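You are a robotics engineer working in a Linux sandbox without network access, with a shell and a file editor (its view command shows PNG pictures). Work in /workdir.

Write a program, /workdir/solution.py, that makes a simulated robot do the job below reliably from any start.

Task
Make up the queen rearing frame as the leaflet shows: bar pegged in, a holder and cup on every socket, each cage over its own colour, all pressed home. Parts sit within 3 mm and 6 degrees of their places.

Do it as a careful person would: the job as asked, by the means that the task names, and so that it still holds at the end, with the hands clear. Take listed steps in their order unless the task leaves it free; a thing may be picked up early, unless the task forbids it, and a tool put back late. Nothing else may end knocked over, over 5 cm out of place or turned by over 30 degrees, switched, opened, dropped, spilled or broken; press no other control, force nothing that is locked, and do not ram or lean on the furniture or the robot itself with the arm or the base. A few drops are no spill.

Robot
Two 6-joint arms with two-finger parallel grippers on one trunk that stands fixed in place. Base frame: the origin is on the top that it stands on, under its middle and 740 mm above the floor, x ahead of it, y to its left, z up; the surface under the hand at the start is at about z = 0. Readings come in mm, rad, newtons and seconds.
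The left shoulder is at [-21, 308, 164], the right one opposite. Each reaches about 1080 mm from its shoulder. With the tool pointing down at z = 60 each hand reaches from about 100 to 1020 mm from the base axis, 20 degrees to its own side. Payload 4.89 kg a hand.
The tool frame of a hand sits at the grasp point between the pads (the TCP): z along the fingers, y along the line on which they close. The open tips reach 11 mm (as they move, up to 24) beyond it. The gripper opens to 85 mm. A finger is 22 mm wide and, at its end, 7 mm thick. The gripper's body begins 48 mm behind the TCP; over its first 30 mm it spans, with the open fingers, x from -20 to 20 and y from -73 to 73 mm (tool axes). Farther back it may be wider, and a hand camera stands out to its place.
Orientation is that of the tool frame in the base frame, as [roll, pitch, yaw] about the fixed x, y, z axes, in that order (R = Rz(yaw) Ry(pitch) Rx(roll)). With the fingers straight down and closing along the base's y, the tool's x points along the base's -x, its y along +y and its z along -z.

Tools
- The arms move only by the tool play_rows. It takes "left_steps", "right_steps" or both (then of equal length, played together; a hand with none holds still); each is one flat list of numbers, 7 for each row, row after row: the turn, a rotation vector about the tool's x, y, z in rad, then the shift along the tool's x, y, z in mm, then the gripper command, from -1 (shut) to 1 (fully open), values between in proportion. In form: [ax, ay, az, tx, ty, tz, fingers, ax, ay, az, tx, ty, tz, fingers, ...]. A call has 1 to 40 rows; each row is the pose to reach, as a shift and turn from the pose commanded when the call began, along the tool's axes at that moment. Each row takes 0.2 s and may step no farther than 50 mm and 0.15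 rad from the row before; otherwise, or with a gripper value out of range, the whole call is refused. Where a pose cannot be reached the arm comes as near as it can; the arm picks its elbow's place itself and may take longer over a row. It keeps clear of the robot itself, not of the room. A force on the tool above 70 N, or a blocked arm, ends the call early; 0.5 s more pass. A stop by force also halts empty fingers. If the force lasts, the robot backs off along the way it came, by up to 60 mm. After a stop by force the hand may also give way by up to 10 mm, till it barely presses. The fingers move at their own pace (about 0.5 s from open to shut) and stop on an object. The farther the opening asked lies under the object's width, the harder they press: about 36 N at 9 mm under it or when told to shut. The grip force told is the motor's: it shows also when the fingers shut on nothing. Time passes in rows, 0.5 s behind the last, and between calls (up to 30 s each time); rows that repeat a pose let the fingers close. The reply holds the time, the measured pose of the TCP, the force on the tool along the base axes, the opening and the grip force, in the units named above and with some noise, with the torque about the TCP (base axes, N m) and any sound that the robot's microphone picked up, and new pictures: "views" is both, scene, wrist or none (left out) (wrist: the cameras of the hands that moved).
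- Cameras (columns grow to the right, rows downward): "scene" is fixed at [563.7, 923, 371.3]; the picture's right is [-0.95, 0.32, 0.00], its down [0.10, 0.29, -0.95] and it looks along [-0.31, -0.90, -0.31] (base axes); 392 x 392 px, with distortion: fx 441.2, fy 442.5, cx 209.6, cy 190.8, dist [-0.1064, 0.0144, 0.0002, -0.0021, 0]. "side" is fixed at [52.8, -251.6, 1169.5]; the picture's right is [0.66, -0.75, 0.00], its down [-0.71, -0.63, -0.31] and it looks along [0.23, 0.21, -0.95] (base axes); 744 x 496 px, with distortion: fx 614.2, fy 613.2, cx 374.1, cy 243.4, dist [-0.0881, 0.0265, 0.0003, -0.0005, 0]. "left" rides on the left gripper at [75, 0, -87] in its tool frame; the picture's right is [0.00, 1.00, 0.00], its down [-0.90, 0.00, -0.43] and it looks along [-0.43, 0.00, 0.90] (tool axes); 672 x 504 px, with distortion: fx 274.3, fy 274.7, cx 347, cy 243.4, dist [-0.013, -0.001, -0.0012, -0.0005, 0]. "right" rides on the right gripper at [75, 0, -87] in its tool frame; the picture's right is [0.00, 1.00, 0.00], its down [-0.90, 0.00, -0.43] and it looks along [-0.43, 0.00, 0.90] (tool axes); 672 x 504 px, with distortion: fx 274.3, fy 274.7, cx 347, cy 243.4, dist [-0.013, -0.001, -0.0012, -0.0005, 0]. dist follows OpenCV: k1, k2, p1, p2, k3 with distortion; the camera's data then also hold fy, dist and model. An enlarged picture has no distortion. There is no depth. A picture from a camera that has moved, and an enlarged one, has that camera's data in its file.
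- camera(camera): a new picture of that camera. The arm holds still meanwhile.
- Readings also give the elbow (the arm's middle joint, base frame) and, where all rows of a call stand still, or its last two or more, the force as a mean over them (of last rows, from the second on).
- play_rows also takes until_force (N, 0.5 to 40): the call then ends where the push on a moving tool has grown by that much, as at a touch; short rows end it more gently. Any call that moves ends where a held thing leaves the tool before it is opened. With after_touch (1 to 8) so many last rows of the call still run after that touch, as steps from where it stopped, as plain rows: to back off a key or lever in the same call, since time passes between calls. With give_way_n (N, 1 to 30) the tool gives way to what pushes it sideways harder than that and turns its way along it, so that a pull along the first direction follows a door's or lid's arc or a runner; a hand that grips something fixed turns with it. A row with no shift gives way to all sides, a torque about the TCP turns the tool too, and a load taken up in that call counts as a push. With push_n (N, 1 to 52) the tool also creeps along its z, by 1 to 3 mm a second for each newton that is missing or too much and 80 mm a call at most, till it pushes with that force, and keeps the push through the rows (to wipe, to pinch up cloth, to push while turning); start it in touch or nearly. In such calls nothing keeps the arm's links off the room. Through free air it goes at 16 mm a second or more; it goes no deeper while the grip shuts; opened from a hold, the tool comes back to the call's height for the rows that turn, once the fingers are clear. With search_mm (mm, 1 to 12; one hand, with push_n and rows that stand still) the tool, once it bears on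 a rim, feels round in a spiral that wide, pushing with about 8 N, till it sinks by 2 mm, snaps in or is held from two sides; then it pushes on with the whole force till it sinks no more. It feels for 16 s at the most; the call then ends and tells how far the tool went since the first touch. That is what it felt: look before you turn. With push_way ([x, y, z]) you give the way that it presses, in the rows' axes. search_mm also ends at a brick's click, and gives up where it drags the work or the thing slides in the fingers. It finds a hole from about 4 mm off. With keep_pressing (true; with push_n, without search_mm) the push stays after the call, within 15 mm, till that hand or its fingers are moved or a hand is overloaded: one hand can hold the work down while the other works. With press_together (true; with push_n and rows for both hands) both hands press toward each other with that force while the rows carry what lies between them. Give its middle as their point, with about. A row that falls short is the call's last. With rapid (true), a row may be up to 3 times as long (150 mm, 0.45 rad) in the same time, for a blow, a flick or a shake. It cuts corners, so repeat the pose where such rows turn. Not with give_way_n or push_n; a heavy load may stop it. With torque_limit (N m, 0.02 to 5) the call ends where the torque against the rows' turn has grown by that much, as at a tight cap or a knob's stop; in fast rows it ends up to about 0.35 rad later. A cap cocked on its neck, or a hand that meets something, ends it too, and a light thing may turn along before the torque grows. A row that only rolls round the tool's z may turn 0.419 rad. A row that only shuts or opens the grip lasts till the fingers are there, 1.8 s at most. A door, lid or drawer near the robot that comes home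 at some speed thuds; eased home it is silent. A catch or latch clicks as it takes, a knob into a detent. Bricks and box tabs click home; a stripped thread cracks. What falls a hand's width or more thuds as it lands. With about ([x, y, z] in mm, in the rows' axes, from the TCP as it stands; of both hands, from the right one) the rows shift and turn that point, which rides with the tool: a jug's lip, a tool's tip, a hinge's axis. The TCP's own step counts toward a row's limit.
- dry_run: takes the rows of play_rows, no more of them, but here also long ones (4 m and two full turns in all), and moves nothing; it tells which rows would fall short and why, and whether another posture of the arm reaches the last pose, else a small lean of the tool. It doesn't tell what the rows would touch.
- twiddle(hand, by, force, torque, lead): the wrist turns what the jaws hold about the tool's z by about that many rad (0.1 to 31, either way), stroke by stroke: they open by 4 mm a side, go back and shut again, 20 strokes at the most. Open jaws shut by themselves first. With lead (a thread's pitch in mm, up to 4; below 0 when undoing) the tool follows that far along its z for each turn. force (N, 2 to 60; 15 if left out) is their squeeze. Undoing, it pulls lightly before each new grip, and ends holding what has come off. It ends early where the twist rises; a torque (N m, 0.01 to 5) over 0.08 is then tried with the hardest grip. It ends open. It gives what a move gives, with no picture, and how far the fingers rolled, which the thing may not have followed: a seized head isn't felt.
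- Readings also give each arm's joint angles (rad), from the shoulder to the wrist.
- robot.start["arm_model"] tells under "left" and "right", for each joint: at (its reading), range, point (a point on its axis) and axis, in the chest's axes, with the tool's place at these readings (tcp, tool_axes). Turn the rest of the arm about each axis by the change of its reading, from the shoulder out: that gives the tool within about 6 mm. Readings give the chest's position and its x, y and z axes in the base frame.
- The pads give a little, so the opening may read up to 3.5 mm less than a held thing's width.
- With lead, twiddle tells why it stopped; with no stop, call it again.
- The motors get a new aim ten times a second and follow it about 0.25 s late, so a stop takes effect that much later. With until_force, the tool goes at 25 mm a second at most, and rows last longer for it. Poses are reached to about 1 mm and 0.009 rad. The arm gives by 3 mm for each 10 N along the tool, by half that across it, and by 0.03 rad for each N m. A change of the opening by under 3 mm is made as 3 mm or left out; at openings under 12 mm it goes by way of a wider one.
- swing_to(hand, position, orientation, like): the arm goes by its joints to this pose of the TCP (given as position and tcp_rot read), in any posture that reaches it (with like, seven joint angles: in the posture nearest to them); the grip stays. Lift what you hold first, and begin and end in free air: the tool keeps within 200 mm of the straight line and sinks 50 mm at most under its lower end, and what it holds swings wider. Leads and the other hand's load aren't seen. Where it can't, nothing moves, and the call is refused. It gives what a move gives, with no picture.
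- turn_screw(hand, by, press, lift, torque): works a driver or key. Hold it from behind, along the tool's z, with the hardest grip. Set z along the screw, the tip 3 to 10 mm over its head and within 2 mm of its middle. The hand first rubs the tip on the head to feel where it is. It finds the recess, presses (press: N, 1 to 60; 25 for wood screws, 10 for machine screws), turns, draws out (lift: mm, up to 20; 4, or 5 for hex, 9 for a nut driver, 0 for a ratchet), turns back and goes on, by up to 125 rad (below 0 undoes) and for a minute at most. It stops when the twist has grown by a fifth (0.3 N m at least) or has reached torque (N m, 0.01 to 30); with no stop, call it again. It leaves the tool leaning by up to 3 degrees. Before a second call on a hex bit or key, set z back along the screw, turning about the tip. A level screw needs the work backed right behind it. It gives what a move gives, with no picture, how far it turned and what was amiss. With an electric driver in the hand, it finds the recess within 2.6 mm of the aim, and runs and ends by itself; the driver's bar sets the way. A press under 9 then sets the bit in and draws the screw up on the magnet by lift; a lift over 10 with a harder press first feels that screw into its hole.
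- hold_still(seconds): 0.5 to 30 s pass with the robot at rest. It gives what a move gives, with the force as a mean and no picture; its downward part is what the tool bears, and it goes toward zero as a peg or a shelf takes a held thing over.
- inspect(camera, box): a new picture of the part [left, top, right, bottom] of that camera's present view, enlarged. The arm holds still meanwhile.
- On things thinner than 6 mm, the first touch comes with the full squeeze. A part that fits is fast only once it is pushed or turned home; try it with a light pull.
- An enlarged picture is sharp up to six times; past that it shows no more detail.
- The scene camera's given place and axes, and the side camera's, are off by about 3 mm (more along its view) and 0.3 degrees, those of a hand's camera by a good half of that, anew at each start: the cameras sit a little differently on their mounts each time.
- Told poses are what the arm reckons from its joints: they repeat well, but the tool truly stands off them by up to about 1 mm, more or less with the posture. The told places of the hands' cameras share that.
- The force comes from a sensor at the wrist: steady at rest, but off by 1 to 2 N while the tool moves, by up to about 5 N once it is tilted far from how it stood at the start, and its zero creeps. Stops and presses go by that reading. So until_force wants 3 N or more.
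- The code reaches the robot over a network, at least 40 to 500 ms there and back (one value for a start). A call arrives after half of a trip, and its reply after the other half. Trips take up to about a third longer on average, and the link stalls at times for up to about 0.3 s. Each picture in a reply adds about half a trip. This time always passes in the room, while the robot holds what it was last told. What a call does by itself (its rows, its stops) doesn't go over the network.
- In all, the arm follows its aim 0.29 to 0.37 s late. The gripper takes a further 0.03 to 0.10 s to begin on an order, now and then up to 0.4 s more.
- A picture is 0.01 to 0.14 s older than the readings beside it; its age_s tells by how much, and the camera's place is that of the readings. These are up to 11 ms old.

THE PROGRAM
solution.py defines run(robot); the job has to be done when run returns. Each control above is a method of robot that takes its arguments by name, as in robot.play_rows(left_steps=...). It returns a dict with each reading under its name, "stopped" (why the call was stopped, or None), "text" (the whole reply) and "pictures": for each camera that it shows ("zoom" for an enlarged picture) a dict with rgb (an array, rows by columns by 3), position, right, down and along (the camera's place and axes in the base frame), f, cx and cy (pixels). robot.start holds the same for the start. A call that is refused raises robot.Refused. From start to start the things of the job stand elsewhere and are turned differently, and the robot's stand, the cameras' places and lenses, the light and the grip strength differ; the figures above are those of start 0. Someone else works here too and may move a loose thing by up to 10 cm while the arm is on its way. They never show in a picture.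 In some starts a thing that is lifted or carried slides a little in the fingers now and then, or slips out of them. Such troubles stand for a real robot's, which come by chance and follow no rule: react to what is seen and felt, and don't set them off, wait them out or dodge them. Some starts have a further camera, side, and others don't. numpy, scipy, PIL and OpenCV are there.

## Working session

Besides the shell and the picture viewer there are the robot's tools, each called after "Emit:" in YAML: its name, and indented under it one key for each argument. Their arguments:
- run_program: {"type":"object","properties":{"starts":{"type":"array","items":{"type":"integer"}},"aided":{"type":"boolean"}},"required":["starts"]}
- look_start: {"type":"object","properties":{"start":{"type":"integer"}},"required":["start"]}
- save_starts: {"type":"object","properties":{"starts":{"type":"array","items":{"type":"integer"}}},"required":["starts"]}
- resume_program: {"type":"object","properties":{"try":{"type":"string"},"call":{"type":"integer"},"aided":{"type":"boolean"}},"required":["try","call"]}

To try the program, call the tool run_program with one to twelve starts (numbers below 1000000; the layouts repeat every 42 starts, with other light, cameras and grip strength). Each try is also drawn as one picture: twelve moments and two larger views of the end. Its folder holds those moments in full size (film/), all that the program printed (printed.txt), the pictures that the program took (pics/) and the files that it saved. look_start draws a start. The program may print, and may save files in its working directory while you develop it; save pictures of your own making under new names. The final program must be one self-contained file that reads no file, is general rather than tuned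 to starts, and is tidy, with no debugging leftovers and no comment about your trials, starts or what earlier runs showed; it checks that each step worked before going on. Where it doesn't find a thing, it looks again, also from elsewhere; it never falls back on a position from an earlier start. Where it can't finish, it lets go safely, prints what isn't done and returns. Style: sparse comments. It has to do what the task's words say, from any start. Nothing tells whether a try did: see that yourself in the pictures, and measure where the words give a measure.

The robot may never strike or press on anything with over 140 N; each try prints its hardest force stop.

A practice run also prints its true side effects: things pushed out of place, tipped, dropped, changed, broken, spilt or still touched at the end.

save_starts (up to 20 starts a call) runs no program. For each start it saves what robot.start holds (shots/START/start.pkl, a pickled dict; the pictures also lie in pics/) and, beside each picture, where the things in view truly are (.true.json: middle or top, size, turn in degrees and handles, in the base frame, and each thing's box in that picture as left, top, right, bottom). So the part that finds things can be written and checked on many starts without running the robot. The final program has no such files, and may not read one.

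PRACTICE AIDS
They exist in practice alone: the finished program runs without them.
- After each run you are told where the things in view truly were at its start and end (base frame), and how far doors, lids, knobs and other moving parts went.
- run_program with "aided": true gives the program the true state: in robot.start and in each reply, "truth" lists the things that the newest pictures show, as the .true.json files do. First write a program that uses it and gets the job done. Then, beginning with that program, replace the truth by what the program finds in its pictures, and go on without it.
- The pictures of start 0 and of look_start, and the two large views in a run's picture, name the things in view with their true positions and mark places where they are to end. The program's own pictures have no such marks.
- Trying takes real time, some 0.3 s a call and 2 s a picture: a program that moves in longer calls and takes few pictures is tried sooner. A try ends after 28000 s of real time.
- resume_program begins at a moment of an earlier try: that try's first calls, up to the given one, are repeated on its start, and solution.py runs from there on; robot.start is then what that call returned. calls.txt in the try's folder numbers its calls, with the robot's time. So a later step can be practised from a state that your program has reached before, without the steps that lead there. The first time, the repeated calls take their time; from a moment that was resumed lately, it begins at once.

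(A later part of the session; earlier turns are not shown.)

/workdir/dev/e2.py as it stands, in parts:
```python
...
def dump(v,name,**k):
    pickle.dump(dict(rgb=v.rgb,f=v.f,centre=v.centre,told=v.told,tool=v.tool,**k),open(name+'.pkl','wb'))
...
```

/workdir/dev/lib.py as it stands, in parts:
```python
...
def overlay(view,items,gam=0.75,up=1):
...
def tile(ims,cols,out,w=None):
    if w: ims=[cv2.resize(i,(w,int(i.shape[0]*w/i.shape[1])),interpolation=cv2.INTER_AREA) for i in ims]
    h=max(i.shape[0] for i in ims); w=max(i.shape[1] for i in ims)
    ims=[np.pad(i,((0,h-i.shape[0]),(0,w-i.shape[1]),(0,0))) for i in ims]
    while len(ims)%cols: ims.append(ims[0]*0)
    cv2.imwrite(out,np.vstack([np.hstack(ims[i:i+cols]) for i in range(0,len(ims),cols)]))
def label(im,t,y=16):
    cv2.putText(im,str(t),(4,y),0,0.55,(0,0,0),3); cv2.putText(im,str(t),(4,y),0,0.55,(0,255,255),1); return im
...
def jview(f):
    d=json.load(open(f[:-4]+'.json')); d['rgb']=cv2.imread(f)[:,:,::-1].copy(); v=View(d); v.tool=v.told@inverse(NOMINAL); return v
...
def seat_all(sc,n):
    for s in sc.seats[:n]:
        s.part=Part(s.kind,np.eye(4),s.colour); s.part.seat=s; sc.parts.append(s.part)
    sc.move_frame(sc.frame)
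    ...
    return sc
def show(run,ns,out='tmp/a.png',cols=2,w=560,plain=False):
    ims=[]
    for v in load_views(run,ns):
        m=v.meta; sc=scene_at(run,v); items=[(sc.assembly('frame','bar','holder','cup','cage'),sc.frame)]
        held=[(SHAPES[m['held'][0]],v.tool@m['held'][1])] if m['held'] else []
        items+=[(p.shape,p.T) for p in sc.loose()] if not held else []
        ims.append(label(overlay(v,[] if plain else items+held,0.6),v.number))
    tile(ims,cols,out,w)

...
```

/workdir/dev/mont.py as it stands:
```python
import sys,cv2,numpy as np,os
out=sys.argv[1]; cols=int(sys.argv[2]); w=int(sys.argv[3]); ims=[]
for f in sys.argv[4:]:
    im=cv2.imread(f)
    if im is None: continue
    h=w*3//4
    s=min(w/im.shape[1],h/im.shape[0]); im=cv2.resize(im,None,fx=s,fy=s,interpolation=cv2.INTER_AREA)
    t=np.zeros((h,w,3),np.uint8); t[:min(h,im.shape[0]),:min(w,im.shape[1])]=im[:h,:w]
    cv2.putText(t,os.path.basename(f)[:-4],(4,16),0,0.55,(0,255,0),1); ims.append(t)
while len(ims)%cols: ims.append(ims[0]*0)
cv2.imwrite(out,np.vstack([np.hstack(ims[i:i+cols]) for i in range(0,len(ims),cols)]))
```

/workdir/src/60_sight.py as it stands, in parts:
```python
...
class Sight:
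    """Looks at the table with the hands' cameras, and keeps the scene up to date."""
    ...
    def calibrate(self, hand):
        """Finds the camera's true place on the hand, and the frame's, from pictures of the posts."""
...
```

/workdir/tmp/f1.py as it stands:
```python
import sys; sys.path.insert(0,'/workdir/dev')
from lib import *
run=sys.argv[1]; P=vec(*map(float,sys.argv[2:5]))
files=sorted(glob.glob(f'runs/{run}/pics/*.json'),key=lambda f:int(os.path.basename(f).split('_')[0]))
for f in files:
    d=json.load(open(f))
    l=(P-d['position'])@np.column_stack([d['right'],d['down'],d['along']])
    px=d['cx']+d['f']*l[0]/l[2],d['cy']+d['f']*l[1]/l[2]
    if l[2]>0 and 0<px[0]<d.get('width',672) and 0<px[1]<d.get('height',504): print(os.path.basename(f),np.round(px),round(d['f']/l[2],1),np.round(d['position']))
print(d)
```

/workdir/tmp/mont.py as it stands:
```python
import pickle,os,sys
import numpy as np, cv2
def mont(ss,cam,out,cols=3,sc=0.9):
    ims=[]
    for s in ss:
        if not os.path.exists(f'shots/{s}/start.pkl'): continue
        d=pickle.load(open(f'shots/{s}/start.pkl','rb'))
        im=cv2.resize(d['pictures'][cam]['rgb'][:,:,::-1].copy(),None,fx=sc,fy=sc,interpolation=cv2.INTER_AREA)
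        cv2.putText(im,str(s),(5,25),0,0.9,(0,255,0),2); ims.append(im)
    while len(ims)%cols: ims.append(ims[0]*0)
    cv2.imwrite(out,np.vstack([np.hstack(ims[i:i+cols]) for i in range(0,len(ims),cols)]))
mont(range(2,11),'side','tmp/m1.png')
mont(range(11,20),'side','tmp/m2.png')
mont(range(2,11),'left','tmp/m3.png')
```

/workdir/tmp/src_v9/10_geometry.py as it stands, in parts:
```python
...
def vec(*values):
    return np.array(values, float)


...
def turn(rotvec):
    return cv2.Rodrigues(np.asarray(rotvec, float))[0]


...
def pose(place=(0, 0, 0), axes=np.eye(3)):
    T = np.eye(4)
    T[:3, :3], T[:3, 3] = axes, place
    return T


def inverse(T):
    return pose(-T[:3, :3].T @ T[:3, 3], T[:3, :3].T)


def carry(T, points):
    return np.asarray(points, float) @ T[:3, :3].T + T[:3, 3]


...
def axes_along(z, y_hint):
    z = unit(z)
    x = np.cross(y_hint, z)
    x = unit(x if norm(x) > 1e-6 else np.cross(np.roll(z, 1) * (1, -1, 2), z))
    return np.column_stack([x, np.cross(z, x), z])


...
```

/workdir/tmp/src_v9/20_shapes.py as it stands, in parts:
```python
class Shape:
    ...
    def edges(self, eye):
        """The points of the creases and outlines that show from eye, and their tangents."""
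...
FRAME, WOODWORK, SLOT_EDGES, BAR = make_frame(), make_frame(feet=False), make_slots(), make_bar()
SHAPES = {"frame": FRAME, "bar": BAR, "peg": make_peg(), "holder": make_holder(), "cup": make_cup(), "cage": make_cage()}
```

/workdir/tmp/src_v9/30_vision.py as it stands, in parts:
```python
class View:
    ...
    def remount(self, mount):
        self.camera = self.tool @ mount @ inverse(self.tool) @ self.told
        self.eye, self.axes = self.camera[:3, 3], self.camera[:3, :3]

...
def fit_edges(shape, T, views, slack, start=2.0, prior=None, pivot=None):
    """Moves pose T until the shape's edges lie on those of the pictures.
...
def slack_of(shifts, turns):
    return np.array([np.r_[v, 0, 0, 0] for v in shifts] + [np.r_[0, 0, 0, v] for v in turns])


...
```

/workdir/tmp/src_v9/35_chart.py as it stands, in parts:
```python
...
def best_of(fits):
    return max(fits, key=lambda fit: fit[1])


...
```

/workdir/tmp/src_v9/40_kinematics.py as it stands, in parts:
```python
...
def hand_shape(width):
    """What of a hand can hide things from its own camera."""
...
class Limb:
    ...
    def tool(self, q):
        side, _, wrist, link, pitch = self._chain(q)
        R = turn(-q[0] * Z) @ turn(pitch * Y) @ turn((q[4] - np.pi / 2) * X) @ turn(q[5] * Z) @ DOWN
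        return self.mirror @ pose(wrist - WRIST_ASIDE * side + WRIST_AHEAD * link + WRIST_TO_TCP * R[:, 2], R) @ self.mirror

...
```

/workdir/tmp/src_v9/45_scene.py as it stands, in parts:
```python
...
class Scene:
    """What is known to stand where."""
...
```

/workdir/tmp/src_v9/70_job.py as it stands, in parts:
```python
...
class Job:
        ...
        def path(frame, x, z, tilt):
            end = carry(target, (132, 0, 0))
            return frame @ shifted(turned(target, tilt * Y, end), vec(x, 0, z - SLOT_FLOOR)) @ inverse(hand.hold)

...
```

View /workdir/tmp/m241.png

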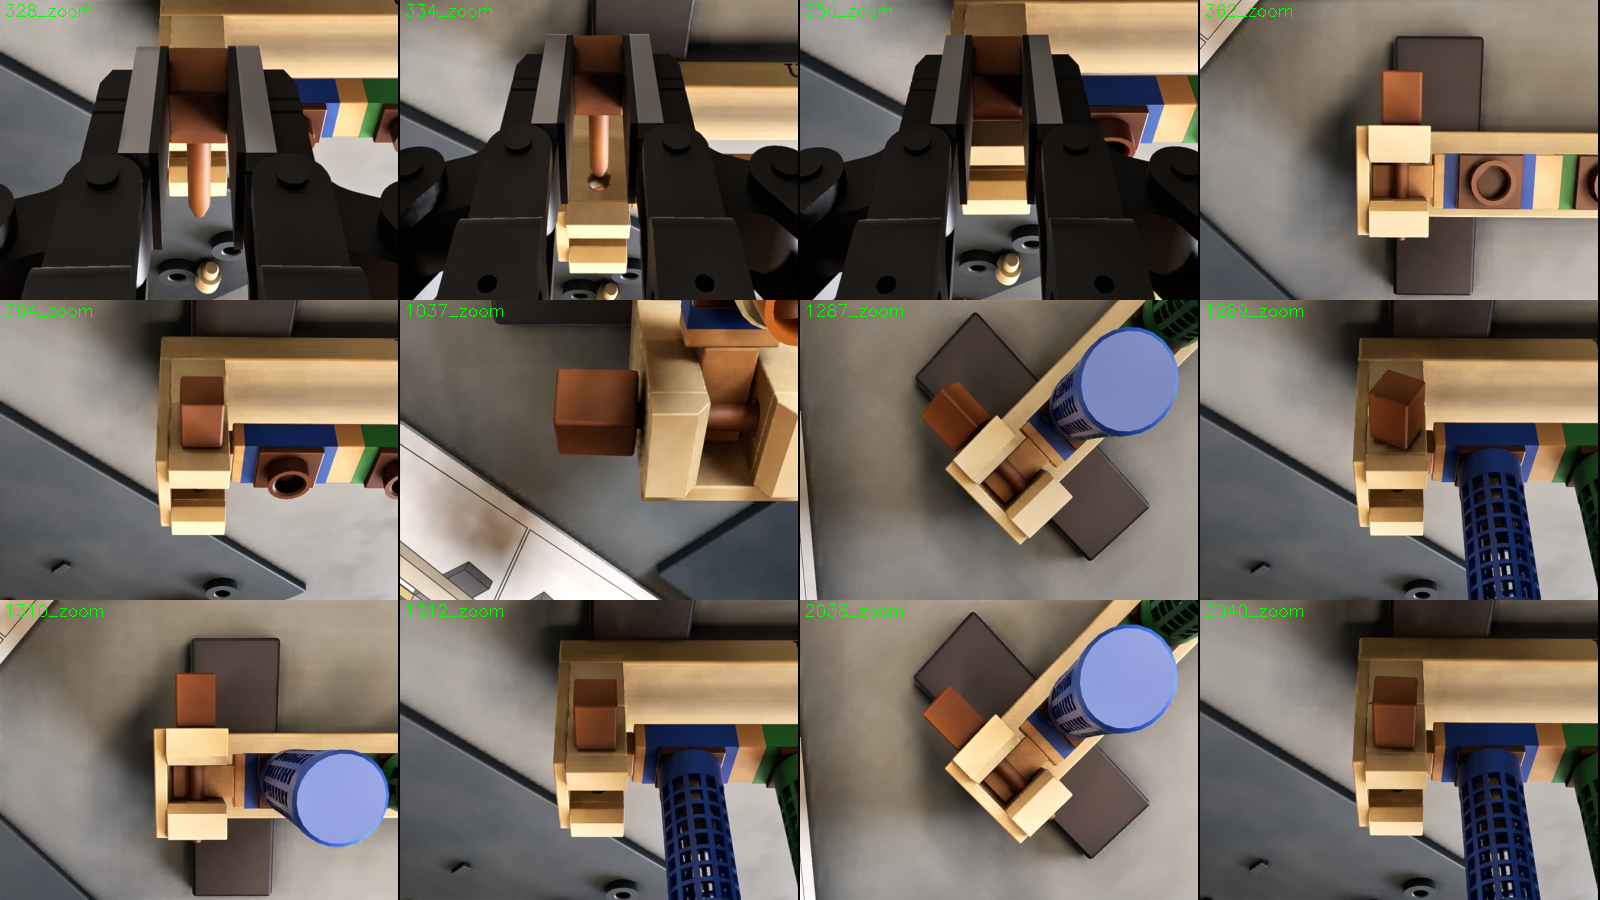

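```bash
cd /workdir && python3 tmp/f1.py 062_start241 286 -79 66 | grep zoom | cut -d' ' -f1 | head -24 | tr '\n' ' '; cd runs/062_start241/pics && python3 /workdir/dev/mont.py /workdir/tmp/m241.png 4 400 1314_zoom.png 1316_zoom.png 1335_zoom.png 1337_zoom.png 1350_zoom.png 1352_zoom.png 1396_zoom.png 1398_zoom.png 1474_zoom.png 1476_zoom.png 2021_zoom.png 2024_zoom.png
```

```text
010_zoom.json 034_zoom.json 038_zoom.json 057_zoom.json 061_zoom.json 064_zoom.json 066_zoom.json 075_zoom.json 078_zoom.json 134_zoom.json 199_zoom.json 205_zoom.json 229_zoom.json 257_zoom.json 263_zoom.json 284_zoom.json 290_zoom.json 292_zoom.json 308_zoom.json 310_zoom.json 381_zoom.json 386_zoom.json 427_zoom.json 433_zoom.json 
```

View /workdir/tmp/m241.png

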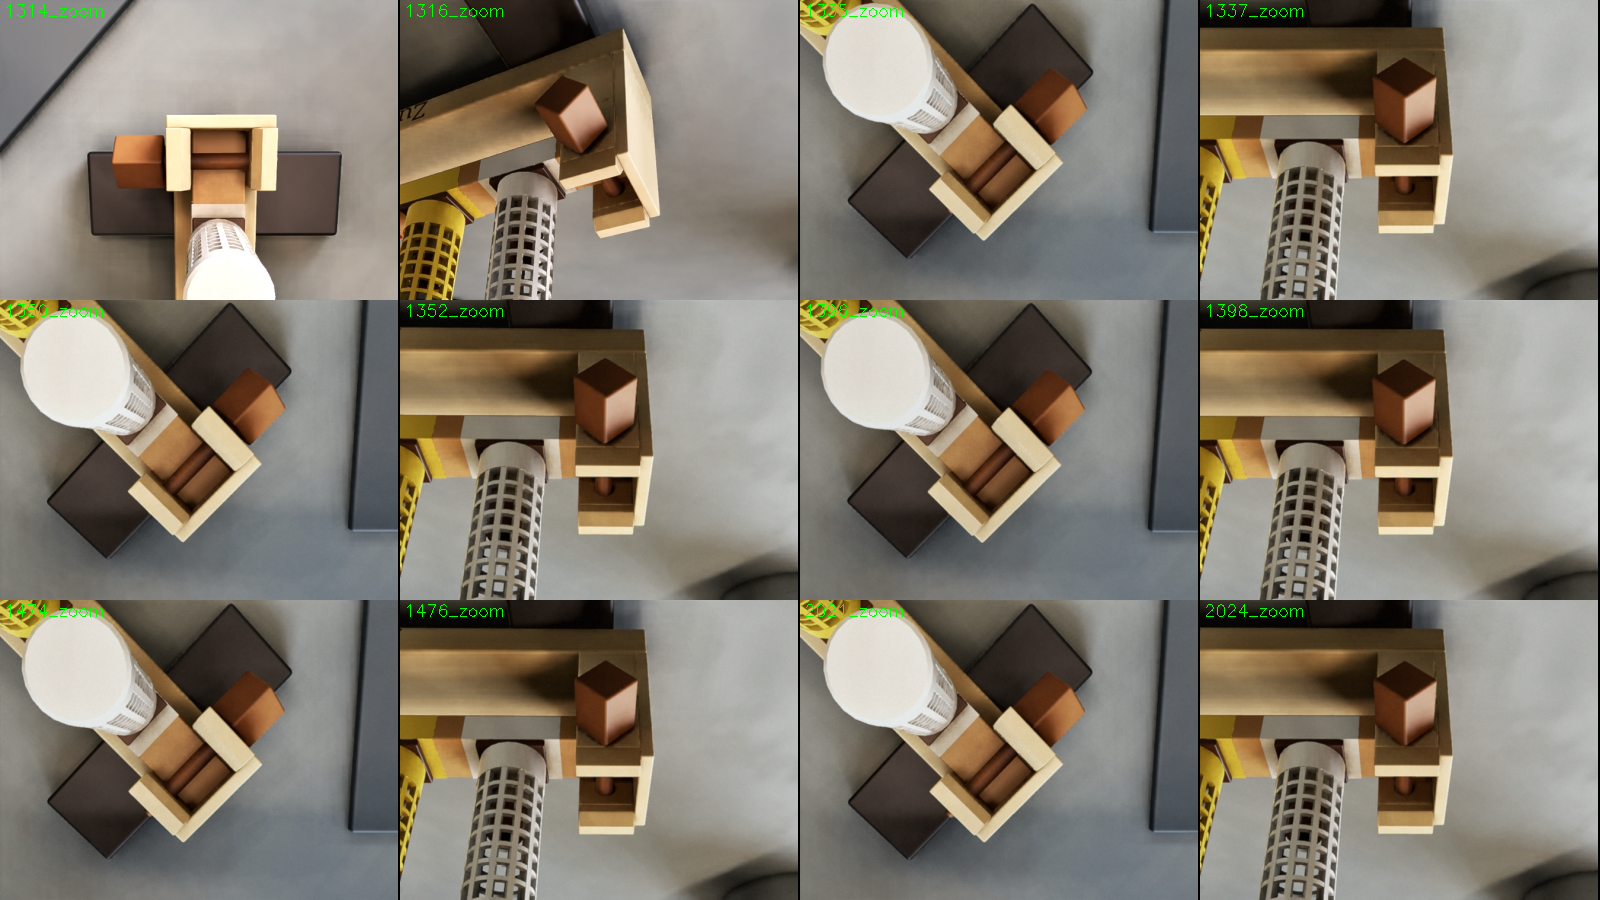

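```bash
cd /workdir/runs/062_start242/pics && fs=$(ls *.png | sort -n | awk -F_ '$1>=255 && $1<=470'); echo $fs | wc -w; fs=$(echo $fs | tr ' ' '\n' | head -48); python3 /workdir/dev/mont.py /workdir/tmp/m242.png 7 250 $fs
```

```text
38
```

View /workdir/tmp/m242.png

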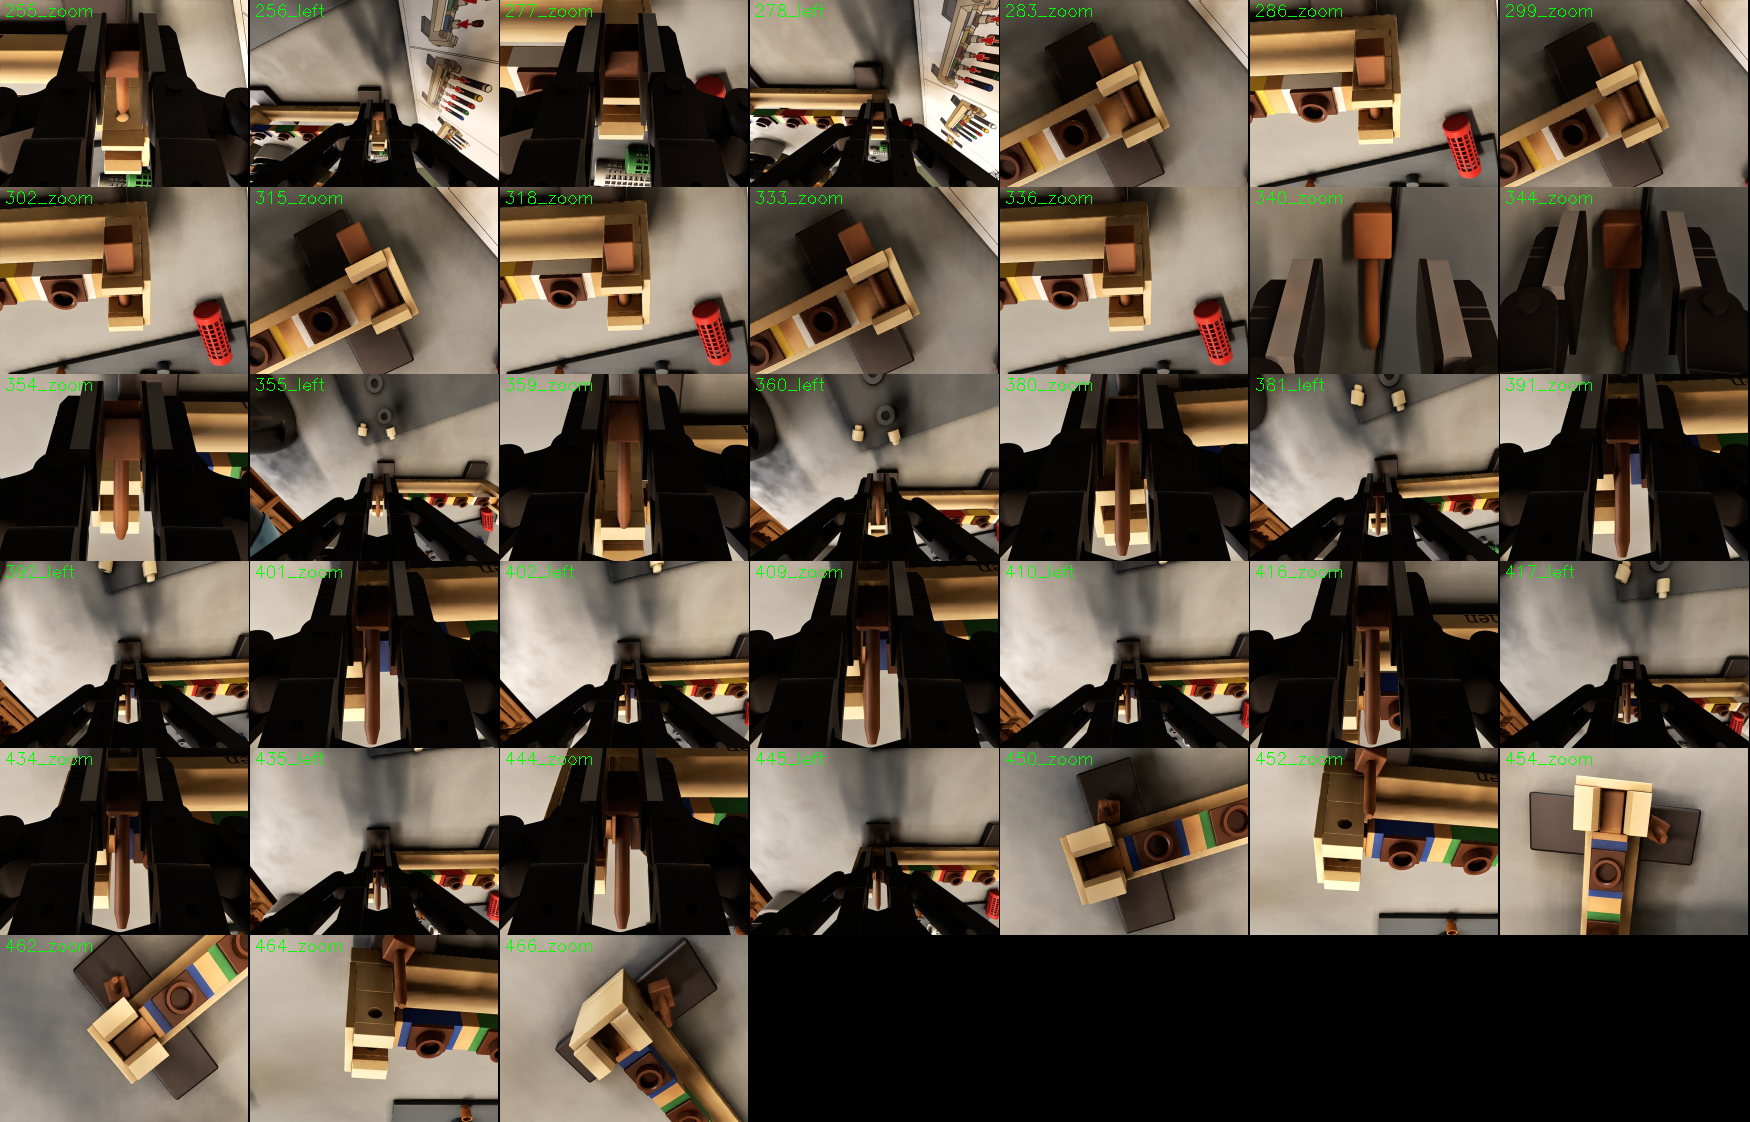

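View /workdir/runs/062_start242/film.png

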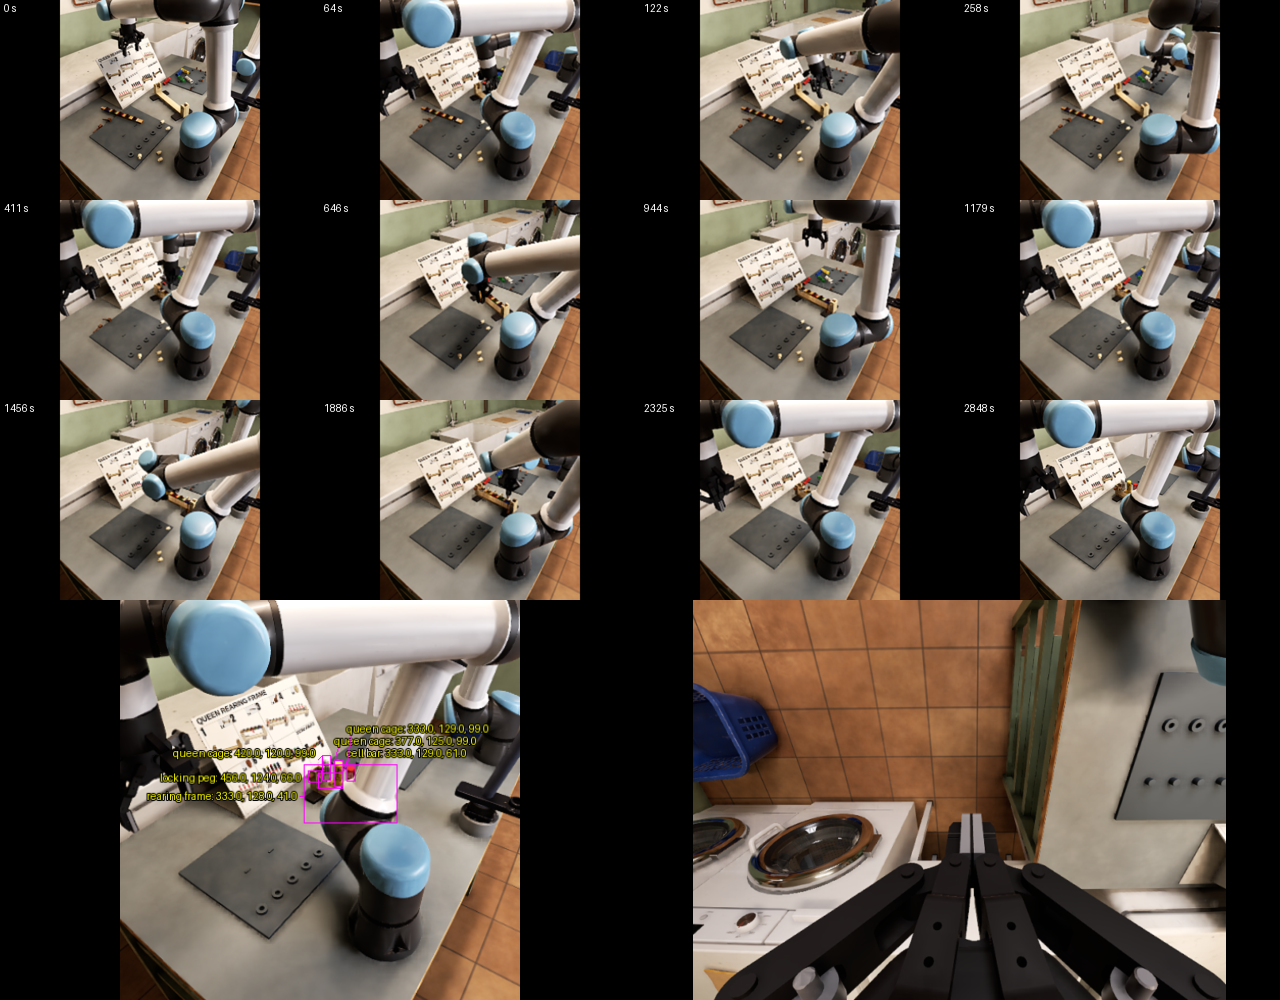

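```bash
cd /workdir && cat src/55_plan.py; grep -n "def peg\|PEG" -A8 src/20_shapes.py | head -60
```

```text
# Where the pads may take a part: the stretch along its axis, the best point and length of contact, and its width.
# Flat sides can also be taken on a line that lies higher than the axis by rise.
Grip = collections.namedtuple("Grip", "low high best enough width rise", defaults=[0])
GRIPS = {"bar": Grip(-70, 70, 0, 20, 20.0), "peg": Grip(41, 59, 52, 12, 14.0), "holder": Grip(6.8, 19.8, 14, 9, 16.0),
         "cup": Grip(7, 17, 12.5, 7, 11.6), "cage": Grip(0, 66, 48, 18, 23.5)}
STEMS = {"peg": Grip(8, 38, 30, 14, 6.0), "holder": Grip(1, 6.8, 4, 5, 10.0), "cup": Grip(1, 7, 4, 5, 8.0)}
PITCHES = np.radians([0, 15, 30, 38, 45, 52, 60, 75, 90, 105, 120, 135, 150, 165, 180])
ALL_ROUND = np.linspace(-np.pi, np.pi, 24, endpoint=False)
SQUEEZE = {"bar": 12, "peg": 12, "holder": 12, "cup": 4, "cage": 4}
LEEWAY = 3.5  # how far each finger opens to let go


class Grasp:
    """A tool pose at a part, the part's pose in the tool, its width there and how far the fingers open beforehand."""

    def __init__(self, T, part_pose, width, opening, cost, short, cramped):
        self.T, self.hold, self.width, self.opening = T, inverse(T) @ part_pose, width, opening
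        self.cost, self.short, self.up = cost, short, -T[:3, 2] if cramped else upward(T)


def upward(T):
    """The steepest way up that keeps a part between the fingers."""
    return unit(Z - T[:3, 1] * T[2, 1])


def spins(kind):
    return {"bar": [0], "peg": ALL_ROUND[::6]}.get(kind, ALL_ROUND)


def grip_axes(part, for_moving):
    """Poses whose z is a line that the pads can take, with the fingers closing along y: (pose, grip, cost)."""
    T, grip = part.T, GRIPS[part.kind]
    if part.kind == "bar":
        grips = [(grip, 0)] + [(Grip(x - 12, x + 12, x, 20, 20.0, 7), 3 + abs(x) / 20) for x in SOCKETS[1:4]]
        ways = [(T @ pose((0, 0, 6), axes_along(X, -Y)), grip, cost) for grip, cost in grips]
        return ways + [(T @ pose((0, 0, 11), axes_along(X, way)), Grip(-8, 8, 0, 16, SOCKET_TOP, 3), 0) for way in (Z, -Z)] * for_moving
    if part.kind == "peg":
        grips = [(grip, 0), (grip._replace(rise=4), 4)] + [(STEMS["peg"], 3)] * for_moving
        return [(T @ pose(axes=turn(spin * Z)), grip, cost) for spin in spins("peg") for grip, cost in grips]
    A = pose(T[:3, 3], axes_along(T[:3, 2], np.cross(T[:3, 2], Z)))
    if abs(T[2, 2]) > 0.8:
        return [(A @ pose(axes=turn(spin * Z)), grip, 0) for spin in ALL_ROUND]
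    ways = [(A @ pose(axes=turn(roll * Z)), grip, 6 * abs(roll)) for roll in (0, -0.17, 0.17, -0.35, 0.35)]
    if for_moving:
        reach = RADIUS[part.kind] * 0.45
        ways.append((A @ pose((0, 0, LENGTH[part.kind] / 2), axes_along(-Y, Z)), Grip(-reach, reach, 0, 2 * reach, LENGTH[part.kind]), 1.5))
        ways += [(A, STEMS[part.kind], 5)] if part.kind in STEMS else []
    return ways


@functools.lru_cache(None)
def tip_places(grip, pitch):
    """Places of the fingertips at which the pads hold the line well, and the cost of each."""
    low, high, best, enough, _, rise = grip
    ahead, across = vec(-np.sin(pitch), 0, -np.cos(pitch)), vec(np.cos(pitch), 0, -np.sin(pitch))
    along = np.arange(max(low - 8, best - 50), min(high + 12, best + 50), max(1.5, (high - low) / 16))
    tips = np.array([(x, 0, z) for x in np.arange(-10, 9, 1.0) for z in along])
    line = np.arange(low + 0.25, high, 0.5)
    offsets = line[:, None] * Z - tips[:, None]
    depth, aside = -offsets @ ahead, np.abs(offsets @ across)
    held = (depth > 0.7) & (depth < 28) & (aside < 10.3)
    count = held.sum(1).clip(1)
    contact, middle, aside = count / 2, (held * line).sum(1) / count, (held * aside).sum(1) / count
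    cost = 10 * (1 - contact / enough).clip(0) + 3 * np.abs(middle - best) / (high - low) * (1 + 3 * (low < -50)) + 0.05 * aside
    cost += 0.5 * (5 - (held * depth).max(1)).clip(0) + 0.05 * ((held * depth).max(1) - 14).clip(0)
    keep = contact >= 0.55 * enough
    return tips[keep] + rise * X, cost[keep]


def tightness(room):
    return np.where(room < 0.7, np.inf, 2.5 * (2.2 - room).clip(0))


def finger_sweep(width, opening):
    return np.vstack([finger_balls(opening), finger_balls(width)[finger_balls(width)[:, 2] > tip_reach(width) - 8]])


class Planner:
    """Finds ways to take a part and to bring it to its seat, or else to a free place on the table."""

    def __init__(self, scene, part, allowance=0.0):
        self.scene, self.part, self.obstacles = scene, part, scene.obstacles(without=[part])
        self.assembly, self.picks, self.allowance = scene.assembly(), {}, allowance

    def finger_cost(self, T, width, opening, shifts=np.zeros((1, 3))):
        balls = placed(T, finger_sweep(width, opening))
        tips = balls[finger_sweep(width, opening)[:, 2] > tip_reach(width) - 8][::3]
        cost = tightness(self.obstacles.rooms(tips, shifts, 2.5) + self.allowance)
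        free = np.isfinite(cost)
        if free.any():
            cost[free] = tightness(self.obstacles.rooms(balls, shifts[free], 2.5) + self.allowance)
        return cost

    def seat_cost(self, seat, hold, width, shifts):
        """What the fingers' room at the seat costs for each shift of the hold, and how far short of home they must stop."""
        home, out = self.scene.frame @ seat.T, self.scene.frame[:3, :3] @ seat.out
        costs, shorts, stops = [], [], (0, 2.0) if seat.kind in ("holder", "cup") else [0]
        for spin, short in itertools.product(ALL_ROUND[::6] if seat.kind != "bar" else [0], stops):
            P = shifted(home @ pose(axes=turn(spin * Z)), short * out)
            if (P @ hold)[2, 2] < -0.3:
                costs.append(self.finger_cost(P @ hold, width, width + 2 * LEEWAY, shifts @ P[:3, :3].T) + short)
                shorts.append(short)
        return (np.min(costs, 0), np.take(shorts, np.argmin(costs, 0))) if costs else (np.full(len(shifts), np.inf),) * 2

    def grasps(self, seat=None):
        """The grasps for which the fingers have room, best first. With a seat, they must have room there too."""
        found, at_seat = [], {}
        cramped = min(norm(self.part.middle[:2] - foot) for foot in self.scene.feet) < 165
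        for (A, grip, extra), pitch in itertools.product(grip_axes(self.part, seat is None), PITCHES):
            width = grip.width
            T = A @ pose(axes=axes_along((-np.sin(pitch), 0, -np.cos(pitch)) * np.ones(3), Y)) @ pose(-tip_reach(width) * Z)
            tips, costs = tip_places(grip, pitch)
            tilt, shifts, shorts = between(T[:3, 2], -Z), tips @ A[:3, :3].T, np.zeros(len(tips))
            if tilt > 1.1 or not len(tips):
                continue
            spun = A if between(A[:3, 2], self.part.T[:3, 2]) < 0.1 else self.part.T
            if seat:
                if (grip, pitch) not in at_seat:
                    at_seat[grip, pitch] = self.seat_cost(seat, inverse(spun) @ T, width, shifts @ spun[:3, :3])
                costs, shorts = costs + at_seat[grip, pitch][0], at_seat[grip, pitch][1]
            if grip in STEMS.values():
                head = Obstacles([max(self.part.solids(), key=lambda solid: solid[1][0])])
                costs = costs + tightness(head.rooms(placed(T, finger_balls(width)), shifts, 2.5))
            usable = np.flatnonzero(np.isfinite(costs))
            for margin, toll in ((4.5, 0), (3.0, 0.8), (1.8, 2.5)) if len(usable) else ():
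                total = costs[usable] + self.finger_cost(T, width, width + 2 * margin, shifts[usable])
                i = usable[total.argmin()]
                if np.isfinite(total.min()):
                    cost = total.min() + toll + extra + 1.2 * tilt ** 2
                    found += [Grasp(shifted(T, shifts[i]) @ side, spun, width, width + 2 * margin, cost, shorts[i], cramped)
                              for side in (np.eye(4), FLIP)]
                    if total.min() < costs.min() + 0.8:
                        break
        return sorted(found, key=lambda grasp: grasp.cost)

    def arm_cost(self, hand, poses):
        """What it costs a hand to reach these poses, one after the other."""
        qs = [hand.posture(T) for T in poses]
        if any(q is None for q in qs) or np.ptp(qs, axis=0).max() > 1.5:
            return np.inf
        room = min(hand.arm_room(q, T, self.obstacles) for q, T in zip(qs, poses))
        twist, bend = abs(qs[0][5]), abs(qs[0][4] - np.pi / 2)
        return np.inf if room < 2 else 0.25 * max(12 - room, 0) + 0.5 * max(twist - 2.4, 0) + 2 * max(bend - 0.7, 0)

    def pick_cost(self, hand, grasp):
        if (hand, grasp) not in self.picks:
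            cost = self.arm_cost(hand, [grasp.T, shifted(grasp.T, 75 * grasp.up)])
            self.picks[hand, grasp] = cost + norm(grasp.T[:2, 3] - hand.foot) / 600
        return self.picks[hand, grasp]

    def placing(self, hand, hold, width, goal, out=Z, depth=0.0, floor=-np.inf):
        """The best tool pose that brings the held part to a goal, spun about its axis as need be, and its cost.

        Where the fingers would touch the floor first, the part is let go a little higher.
        """
        best, back, fingers = (np.inf, None), inverse(self.scene.frame), finger_sweep(width, width + 2 * LEEWAY)
        tools = [goal @ pose(axes=turn(spin * Z)) @ inverse(hold) for spin in spins(self.part.kind)]
        for T in sorted(tools, key=lambda T: T[2, 2]):
            drop = max(floor + 1.5 - (placed(T, fingers) @ (0, 0, 1, -1)).min(), 0)
            cost, T = 1.2 * between(T[:3, 2], -Z) ** 2 + 0.5 * drop, shifted(T, drop * Z)
            q = hand.posture(T) if T[2, 2] < -0.3 and drop < 9 and cost < best[0] else None
            if q is None:
                continue
            entry = shifted(T, (depth + 5) * out)
            cost += 0.1 * norm(q - hand.home) + self.finger_cost(T, width, width + 2 * LEEWAY, np.outer((0, depth / 2, depth), out)).max()
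            cost += 2 * self.assembly.hides(carry(back, [goal[:3, 3] + (depth + 1) * out]), carry(back @ entry, hand.camera[:3, 3]))[0]
            if cost < best[0]:
                best = min(best, (cost + self.arm_cost(hand, [T, entry, shifted(entry, 45 * Z)]), T), key=lambda option: option[0])
        return best

    def seating(self, hand, hold, grasp, seat):
        out = self.scene.frame[:3, :3] @ seat.out
        return self.placing(hand, hold, grasp.width, shifted(self.scene.frame @ seat.T, grasp.short * out), out, seat.depth - grasp.short)

    def pressing(self, hand, top):
        """A tool pose with the shut fingertips on this point."""
        tools = [pose(top + tip_reach(0) * Z, turn(yaw * Z) @ DOWN) for yaw in ALL_ROUND]
        tools = [(T, norm(q - hand.q)) for T in tools if (q := hand.posture(T)) is not None]
        for T, _ in sorted(tools, key=lambda tool: tool[1]):
            if self.obstacles.room(placed(T, finger_balls(0))) > 2 and self.arm_cost(hand, [T, shifted(T, 40 * Z)]) < 1:
                return T
        return None

    def cheapest(self, hands, grasps, delivery):
        """The least cost of picking and delivering, with the hand and the grasp for that."""
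        least, best, known = np.inf, (None, None), {}
        for grasp, hand in itertools.product(grasps, hands):
            if grasp.cost + 1.2 > least:
                break
            cost, key = grasp.cost + self.pick_cost(hand, grasp), (hand, *np.round(grasp.hold[:3, 2:], 1).flat)
            if cost < least:
                if key not in known:
                    known[key] = delivery(hand, grasp)[0]
                if cost + known[key] < least:
                    least, best = cost + known[key], (hand, grasp)
        return least, *best

    def direct(self, hands, seat):
        """The cost, hand and grasp of bringing the part straight to its seat."""
        return self.cheapest(hands, self.grasps(seat), lambda hand, grasp: self.seating(hand, grasp.hold, grasp, seat))

    def taking(self, hands, seat=None):
        """The cost, hand and grasp of just taking hold of the part, which may be in its seat."""
        return self.cheapest(hands, self.grasps(seat), lambda *_: (0, None))

    def free_spots(self):
        """A few level places with room round them, best first. The bar is only turned over where it lies."""
        scene, found = self.scene, []
        if self.part.kind == "bar":
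            return [self.part.middle - 10 * Z + by * self.part.T[:3, 2] for by in (0, 20, -20) if self.part.T[2, 2] < 0.7]
        spots = [carry(scene.bench, (x, y, 0)) for x in range(-180, 121, 20) for y in range(-460, 461, 20)]
        even = lambda p: all(scene.level(p + 35 * way) == scene.level(p) for way in (X, -X, Y, -Y))
        reach = lambda p: min(norm(p[:2] - foot) for foot in scene.feet)
        spots = [p * (1, 1, 0) + scene.level(p) * Z for p in spots if even(p)]
        spots.sort(key=lambda p: 0.3 * norm(p - self.part.middle) + abs(reach(p) - 440) + 2 * max(250 - p[0], 0))
        for radius, p in itertools.product((110, 60), spots):
            if all(norm(p - other) > 90 for other in found) and self.obstacles.room(np.array([[*p + (radius + 1) * Z, radius]])) > 0.9:
                found.append(p)
        return found[:4]

    def resting_goals(self, spot):
        """Poses to leave the part in at a spot. A bar on its side is rolled so far that it falls upright."""
        kind, now = self.part.kind, self.part.T[:3, :3]
        if kind == "bar":
            return [shifted(laid(kind, turn(roll * np.cross(now[:, 2], Z)) @ now), spot) for roll in (1.0, 0.85)]
        homeward = bearing(min((foot - spot[:2] for foot in self.scene.feet), key=norm))
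        turns = np.array([0, 1, -1, 4, 3, -3, 2, -2]) * np.pi / 4
        axes = [np.eye(3)] * (kind == "cup") + [axes_along(heading(homeward + by), heading(homeward + by + np.pi / 2)) for by in turns]
        axes += [turn(by * Z) @ now for by in turns[:3]]
        return [shifted(laid(kind, R), spot) for R in axes]

    def staging(self, hands, seat):
        """The cost, hand and grasp of moving the part to where it is easier to take, and the tool's pose there."""
        grasps, before, best = self.grasps(), self.part.T, (np.inf, None, None, None)
        for spot in self.free_spots() if grasps else ():
            for goal in self.resting_goals(spot):
                laying = lambda hand, grasp: self.placing(hand, grasp.hold, grasp.width, goal, floor=spot[2])
                cost, hand, grasp = self.cheapest(hands, grasps, laying)
                if cost + 3 < best[0]:
                    self.part.T = goal
                    onward = min(Planner(self.scene, self.part).direct(hands, seat)[0], 30)
                    self.part.T = before
                    best = min(best, (cost + onward, hand, grasp, laying(hand, grasp)[1]), key=lambda plan: plan[0])
                    if onward < 7:
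                        return best
        return best
```

```bash
cd /workdir && cat >> dev/lib.py <<'E'
def mounts_of(run,x,y,yaw):
    files=sorted(glob.glob(f'/workdir/runs/{run}/pics/*_zoom.png'),key=lambda f:int(os.path.basename(f).split('_')[0]))
    cal=[jview(f) for f in files[12:24]]; out={}
    for n,vs in ('right',cal[:6]),('left',cal[6:]):
        (F,m),s=best_of(calibrate(FRAME,pose((x,y,0),turn(np.radians(yaw)*Z)),vs,pose(by)) for by in (0*X,3*X,-3*X,3*Y,-3*Y)); print(n,F[:3,3],m[:3,3],round(s,2)); out[n]=m
    return out
def hview(run,n,mount,w=85):
    v=jview(glob.glob(f'/workdir/runs/{run}/pics/{n:03d}_*.png')[0]); v.remount(mount); v.blinds=[(hand_shape(w),v.tool)]; return v
E
cat > tmp/t63.py <<'E'
import sys; sys.path.insert(0,'/workdir/dev')
from lib import *
import lib
run='062_start242'
M=mounts_of(run,348,155,161); pickle.dump(M,open('tmp/m242.pkl','wb'))
ims=[]; rng=np.random.default_rng(0)
sc=Scene(); sc.frame=pose((346,152,0),turn(np.radians(161)*Z)); seat_all(sc,1); si=Sight(sc,[])
for n in 255,344,354,359,380,416:
    v=hview(run,n,M['left'],30 if n==344 else 13.5); fits=[]
    for k in range(160):
        a=rng.uniform(-0.9,1.3); R=turn(a*Y)@axes_along(X,Y)
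        S=v.tool@pose(vec(rng.uniform(-5,9),0,rng.uniform(10,25)),R)@pose(-50*Z)
        ac=v.tool[:3,1]
        T,s=fit_edges(SHAPES['peg'],S,[v],slack_of([3*v.tool[:3,0],3*v.tool[:3,2],0.3*ac],[0.15*ac]),2.0,pivot=vec(0,0,50)); fits.append((T,s*min(1,len(v.edges(SHAPES['peg'],T)[0])/150)))
    fits.sort(key=lambda f:-f[1])
    print(n,'tool',v.tool[:3,3],v.tool[:3,2])
    for T,s in fits[:4]: print('    head',carry(inverse(v.tool)@T,(0,0,50)),'pitch',round(np.degrees(np.arcsin(-T[2,2])),1),'tip',T[:3,3],carry(inverse(sc.frame),T[:3,3]),round(s,2),len(v.edges(SHAPES['peg'],T)[0]))
    ims.append(label(overlay(v,[(SHAPES['peg'],fits[0][0])],0.5),n))
tile(ims,3,'tmp/a.png',580)
E
python3 tmp/t63.py
```

```text
right [348.7  154.85   0.52] [ 1.33 -2.43  0.38] 0.77
left [348.25 154.81  -0.03] [-0.37  0.51  2.99] 0.8
255 tool [488.47 194.44  83.13] [-0.09 -0.25 -0.96]
    head [-7.34 -0.47 21.68] pitch -0.6 tip [467.74 135.07  63.66] [-120.62  -23.62   63.66] 0.61 146
    head [-6.47 -0.35 20.25] pitch 0.5 tip [468.26 136.18  65.8 ] [-120.75  -24.85   65.8 ] 0.58 123
    head [-5.88 -0.3  19.44] pitch 0.3 tip [468.55 136.91  66.21] [-120.79  -25.63   66.21] 0.55 119
    head [-6.51 -0.4  20.61] pitch -0.7 tip [468.16 136.07  64.42] [-120.69  -24.71   64.42] 0.55 146
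344 tool [534.38 493.75  48.46] [-0.01 -0.14 -0.99]
    head [-0.58 -0.04 24.01] pitch 22.3 tip [530.03 537.    43.6 ] [ -48.67 -423.94   43.6 ] 0.37 142
    head [-0.44 -0.02 23.77] pitch 22.4 tip [530.04 536.86  43.91] [ -48.71 -423.81   43.91] 0.37 142
    head [-1.32  0.05 23.48] pitch 30.5 tip [530.34 534.64  50.42] [ -49.72 -421.81   50.42] 0.35 140
    head [-1.38  0.04 23.57] pitch 30.5 tip [530.35 534.67  50.36] [ -49.72 -421.84   50.36] 0.35 140
354 tool [256.92 268.85 128.96] [-0.  0. -1.]
    head [-4.81 -0.66 17.35] pitch -2.0 tip [238.61 217.23 109.82] [122.78 -26.72 109.82] 0.5 151
    head [-1.79 -0.57 14.14] pitch -4.8 tip [239.71 220.2  110.6 ] [122.7  -29.88 110.6 ] 0.45 151
    head [-5.65 -0.59 24.18] pitch 12.7 tip [238.79 217.55 115.79] [122.71 -27.08 115.79] 0.43 159
    head [ 1.11 -0.65 12.91] pitch -13.0 tip [240.92 224.01 104.83] [122.79 -33.87 104.83] 0.42 148
359 tool [256.51 268.76  84.21] [ 0.   -0.01 -1.  ]
    head [-4.03 -0.27 14.73] pitch 6.2 tip [238.48 217.97  74.9 ] [123.14 -27.37  74.9 ] 0.4 123
    head [-3.89 -0.27 14.64] pitch 5.8 tip [238.51 218.06  74.65] [123.14 -27.47  74.65] 0.4 123
    head [-3.76 -0.06 14.82] pitch 21.1 tip [239.72 221.05  87.43] [122.97 -30.69  87.43] 0.4 127
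    head [-3.46 -0.19 13.97] pitch 11.5 tip [238.96 219.17  80.25] [123.08 -28.66  80.25] 0.38 126
380 tool [238.61 225.5   83.9 ] [-0.    0.01 -1.  ]
    head [-7.27 -0.19 15.54] pitch 42.3 tip [224.04 183.88 101.98] [125.7    9.57 101.98] 0.59 124
    head [-6.49 -0.23 15.98] pitch 34.5 tip [222.84 180.61  96.17] [125.77  13.04  96.17] 0.48 117
    head [-4.02 -0.13 12.74] pitch 38.2 tip [224.38 184.69 102.04] [125.64   8.68 102.04] 0.46 114
    head [-1.9  -0.21 11.94] pitch 27.5 tip [223.32 181.95  95.03] [125.74  11.62  95.03] 0.44 129
416 tool [238.99 217.27  83.73] [ 0.01  0.01 -1.  ]
    head [-5.62 -0.24 11.39] pitch 34.9 tip [233.65 171.02 100.87] [112.42  18.6  100.87] 0.57 120
    head [-6.19 -0.18 14.59] pitch 42.3 tip [234.09 174.5  102.75] [113.14  15.16 102.75] 0.56 124
    head [-5.75 -0.19 14.11] pitch 42.3 tip [234.12 174.9  103.19] [113.24  14.77 103.19] 0.54 122
    head [-3.57 -0.24 12.79] pitch 17.6 tip [233.24 166.48  86.06] [111.33  23.02  86.06] 0.46 128
```

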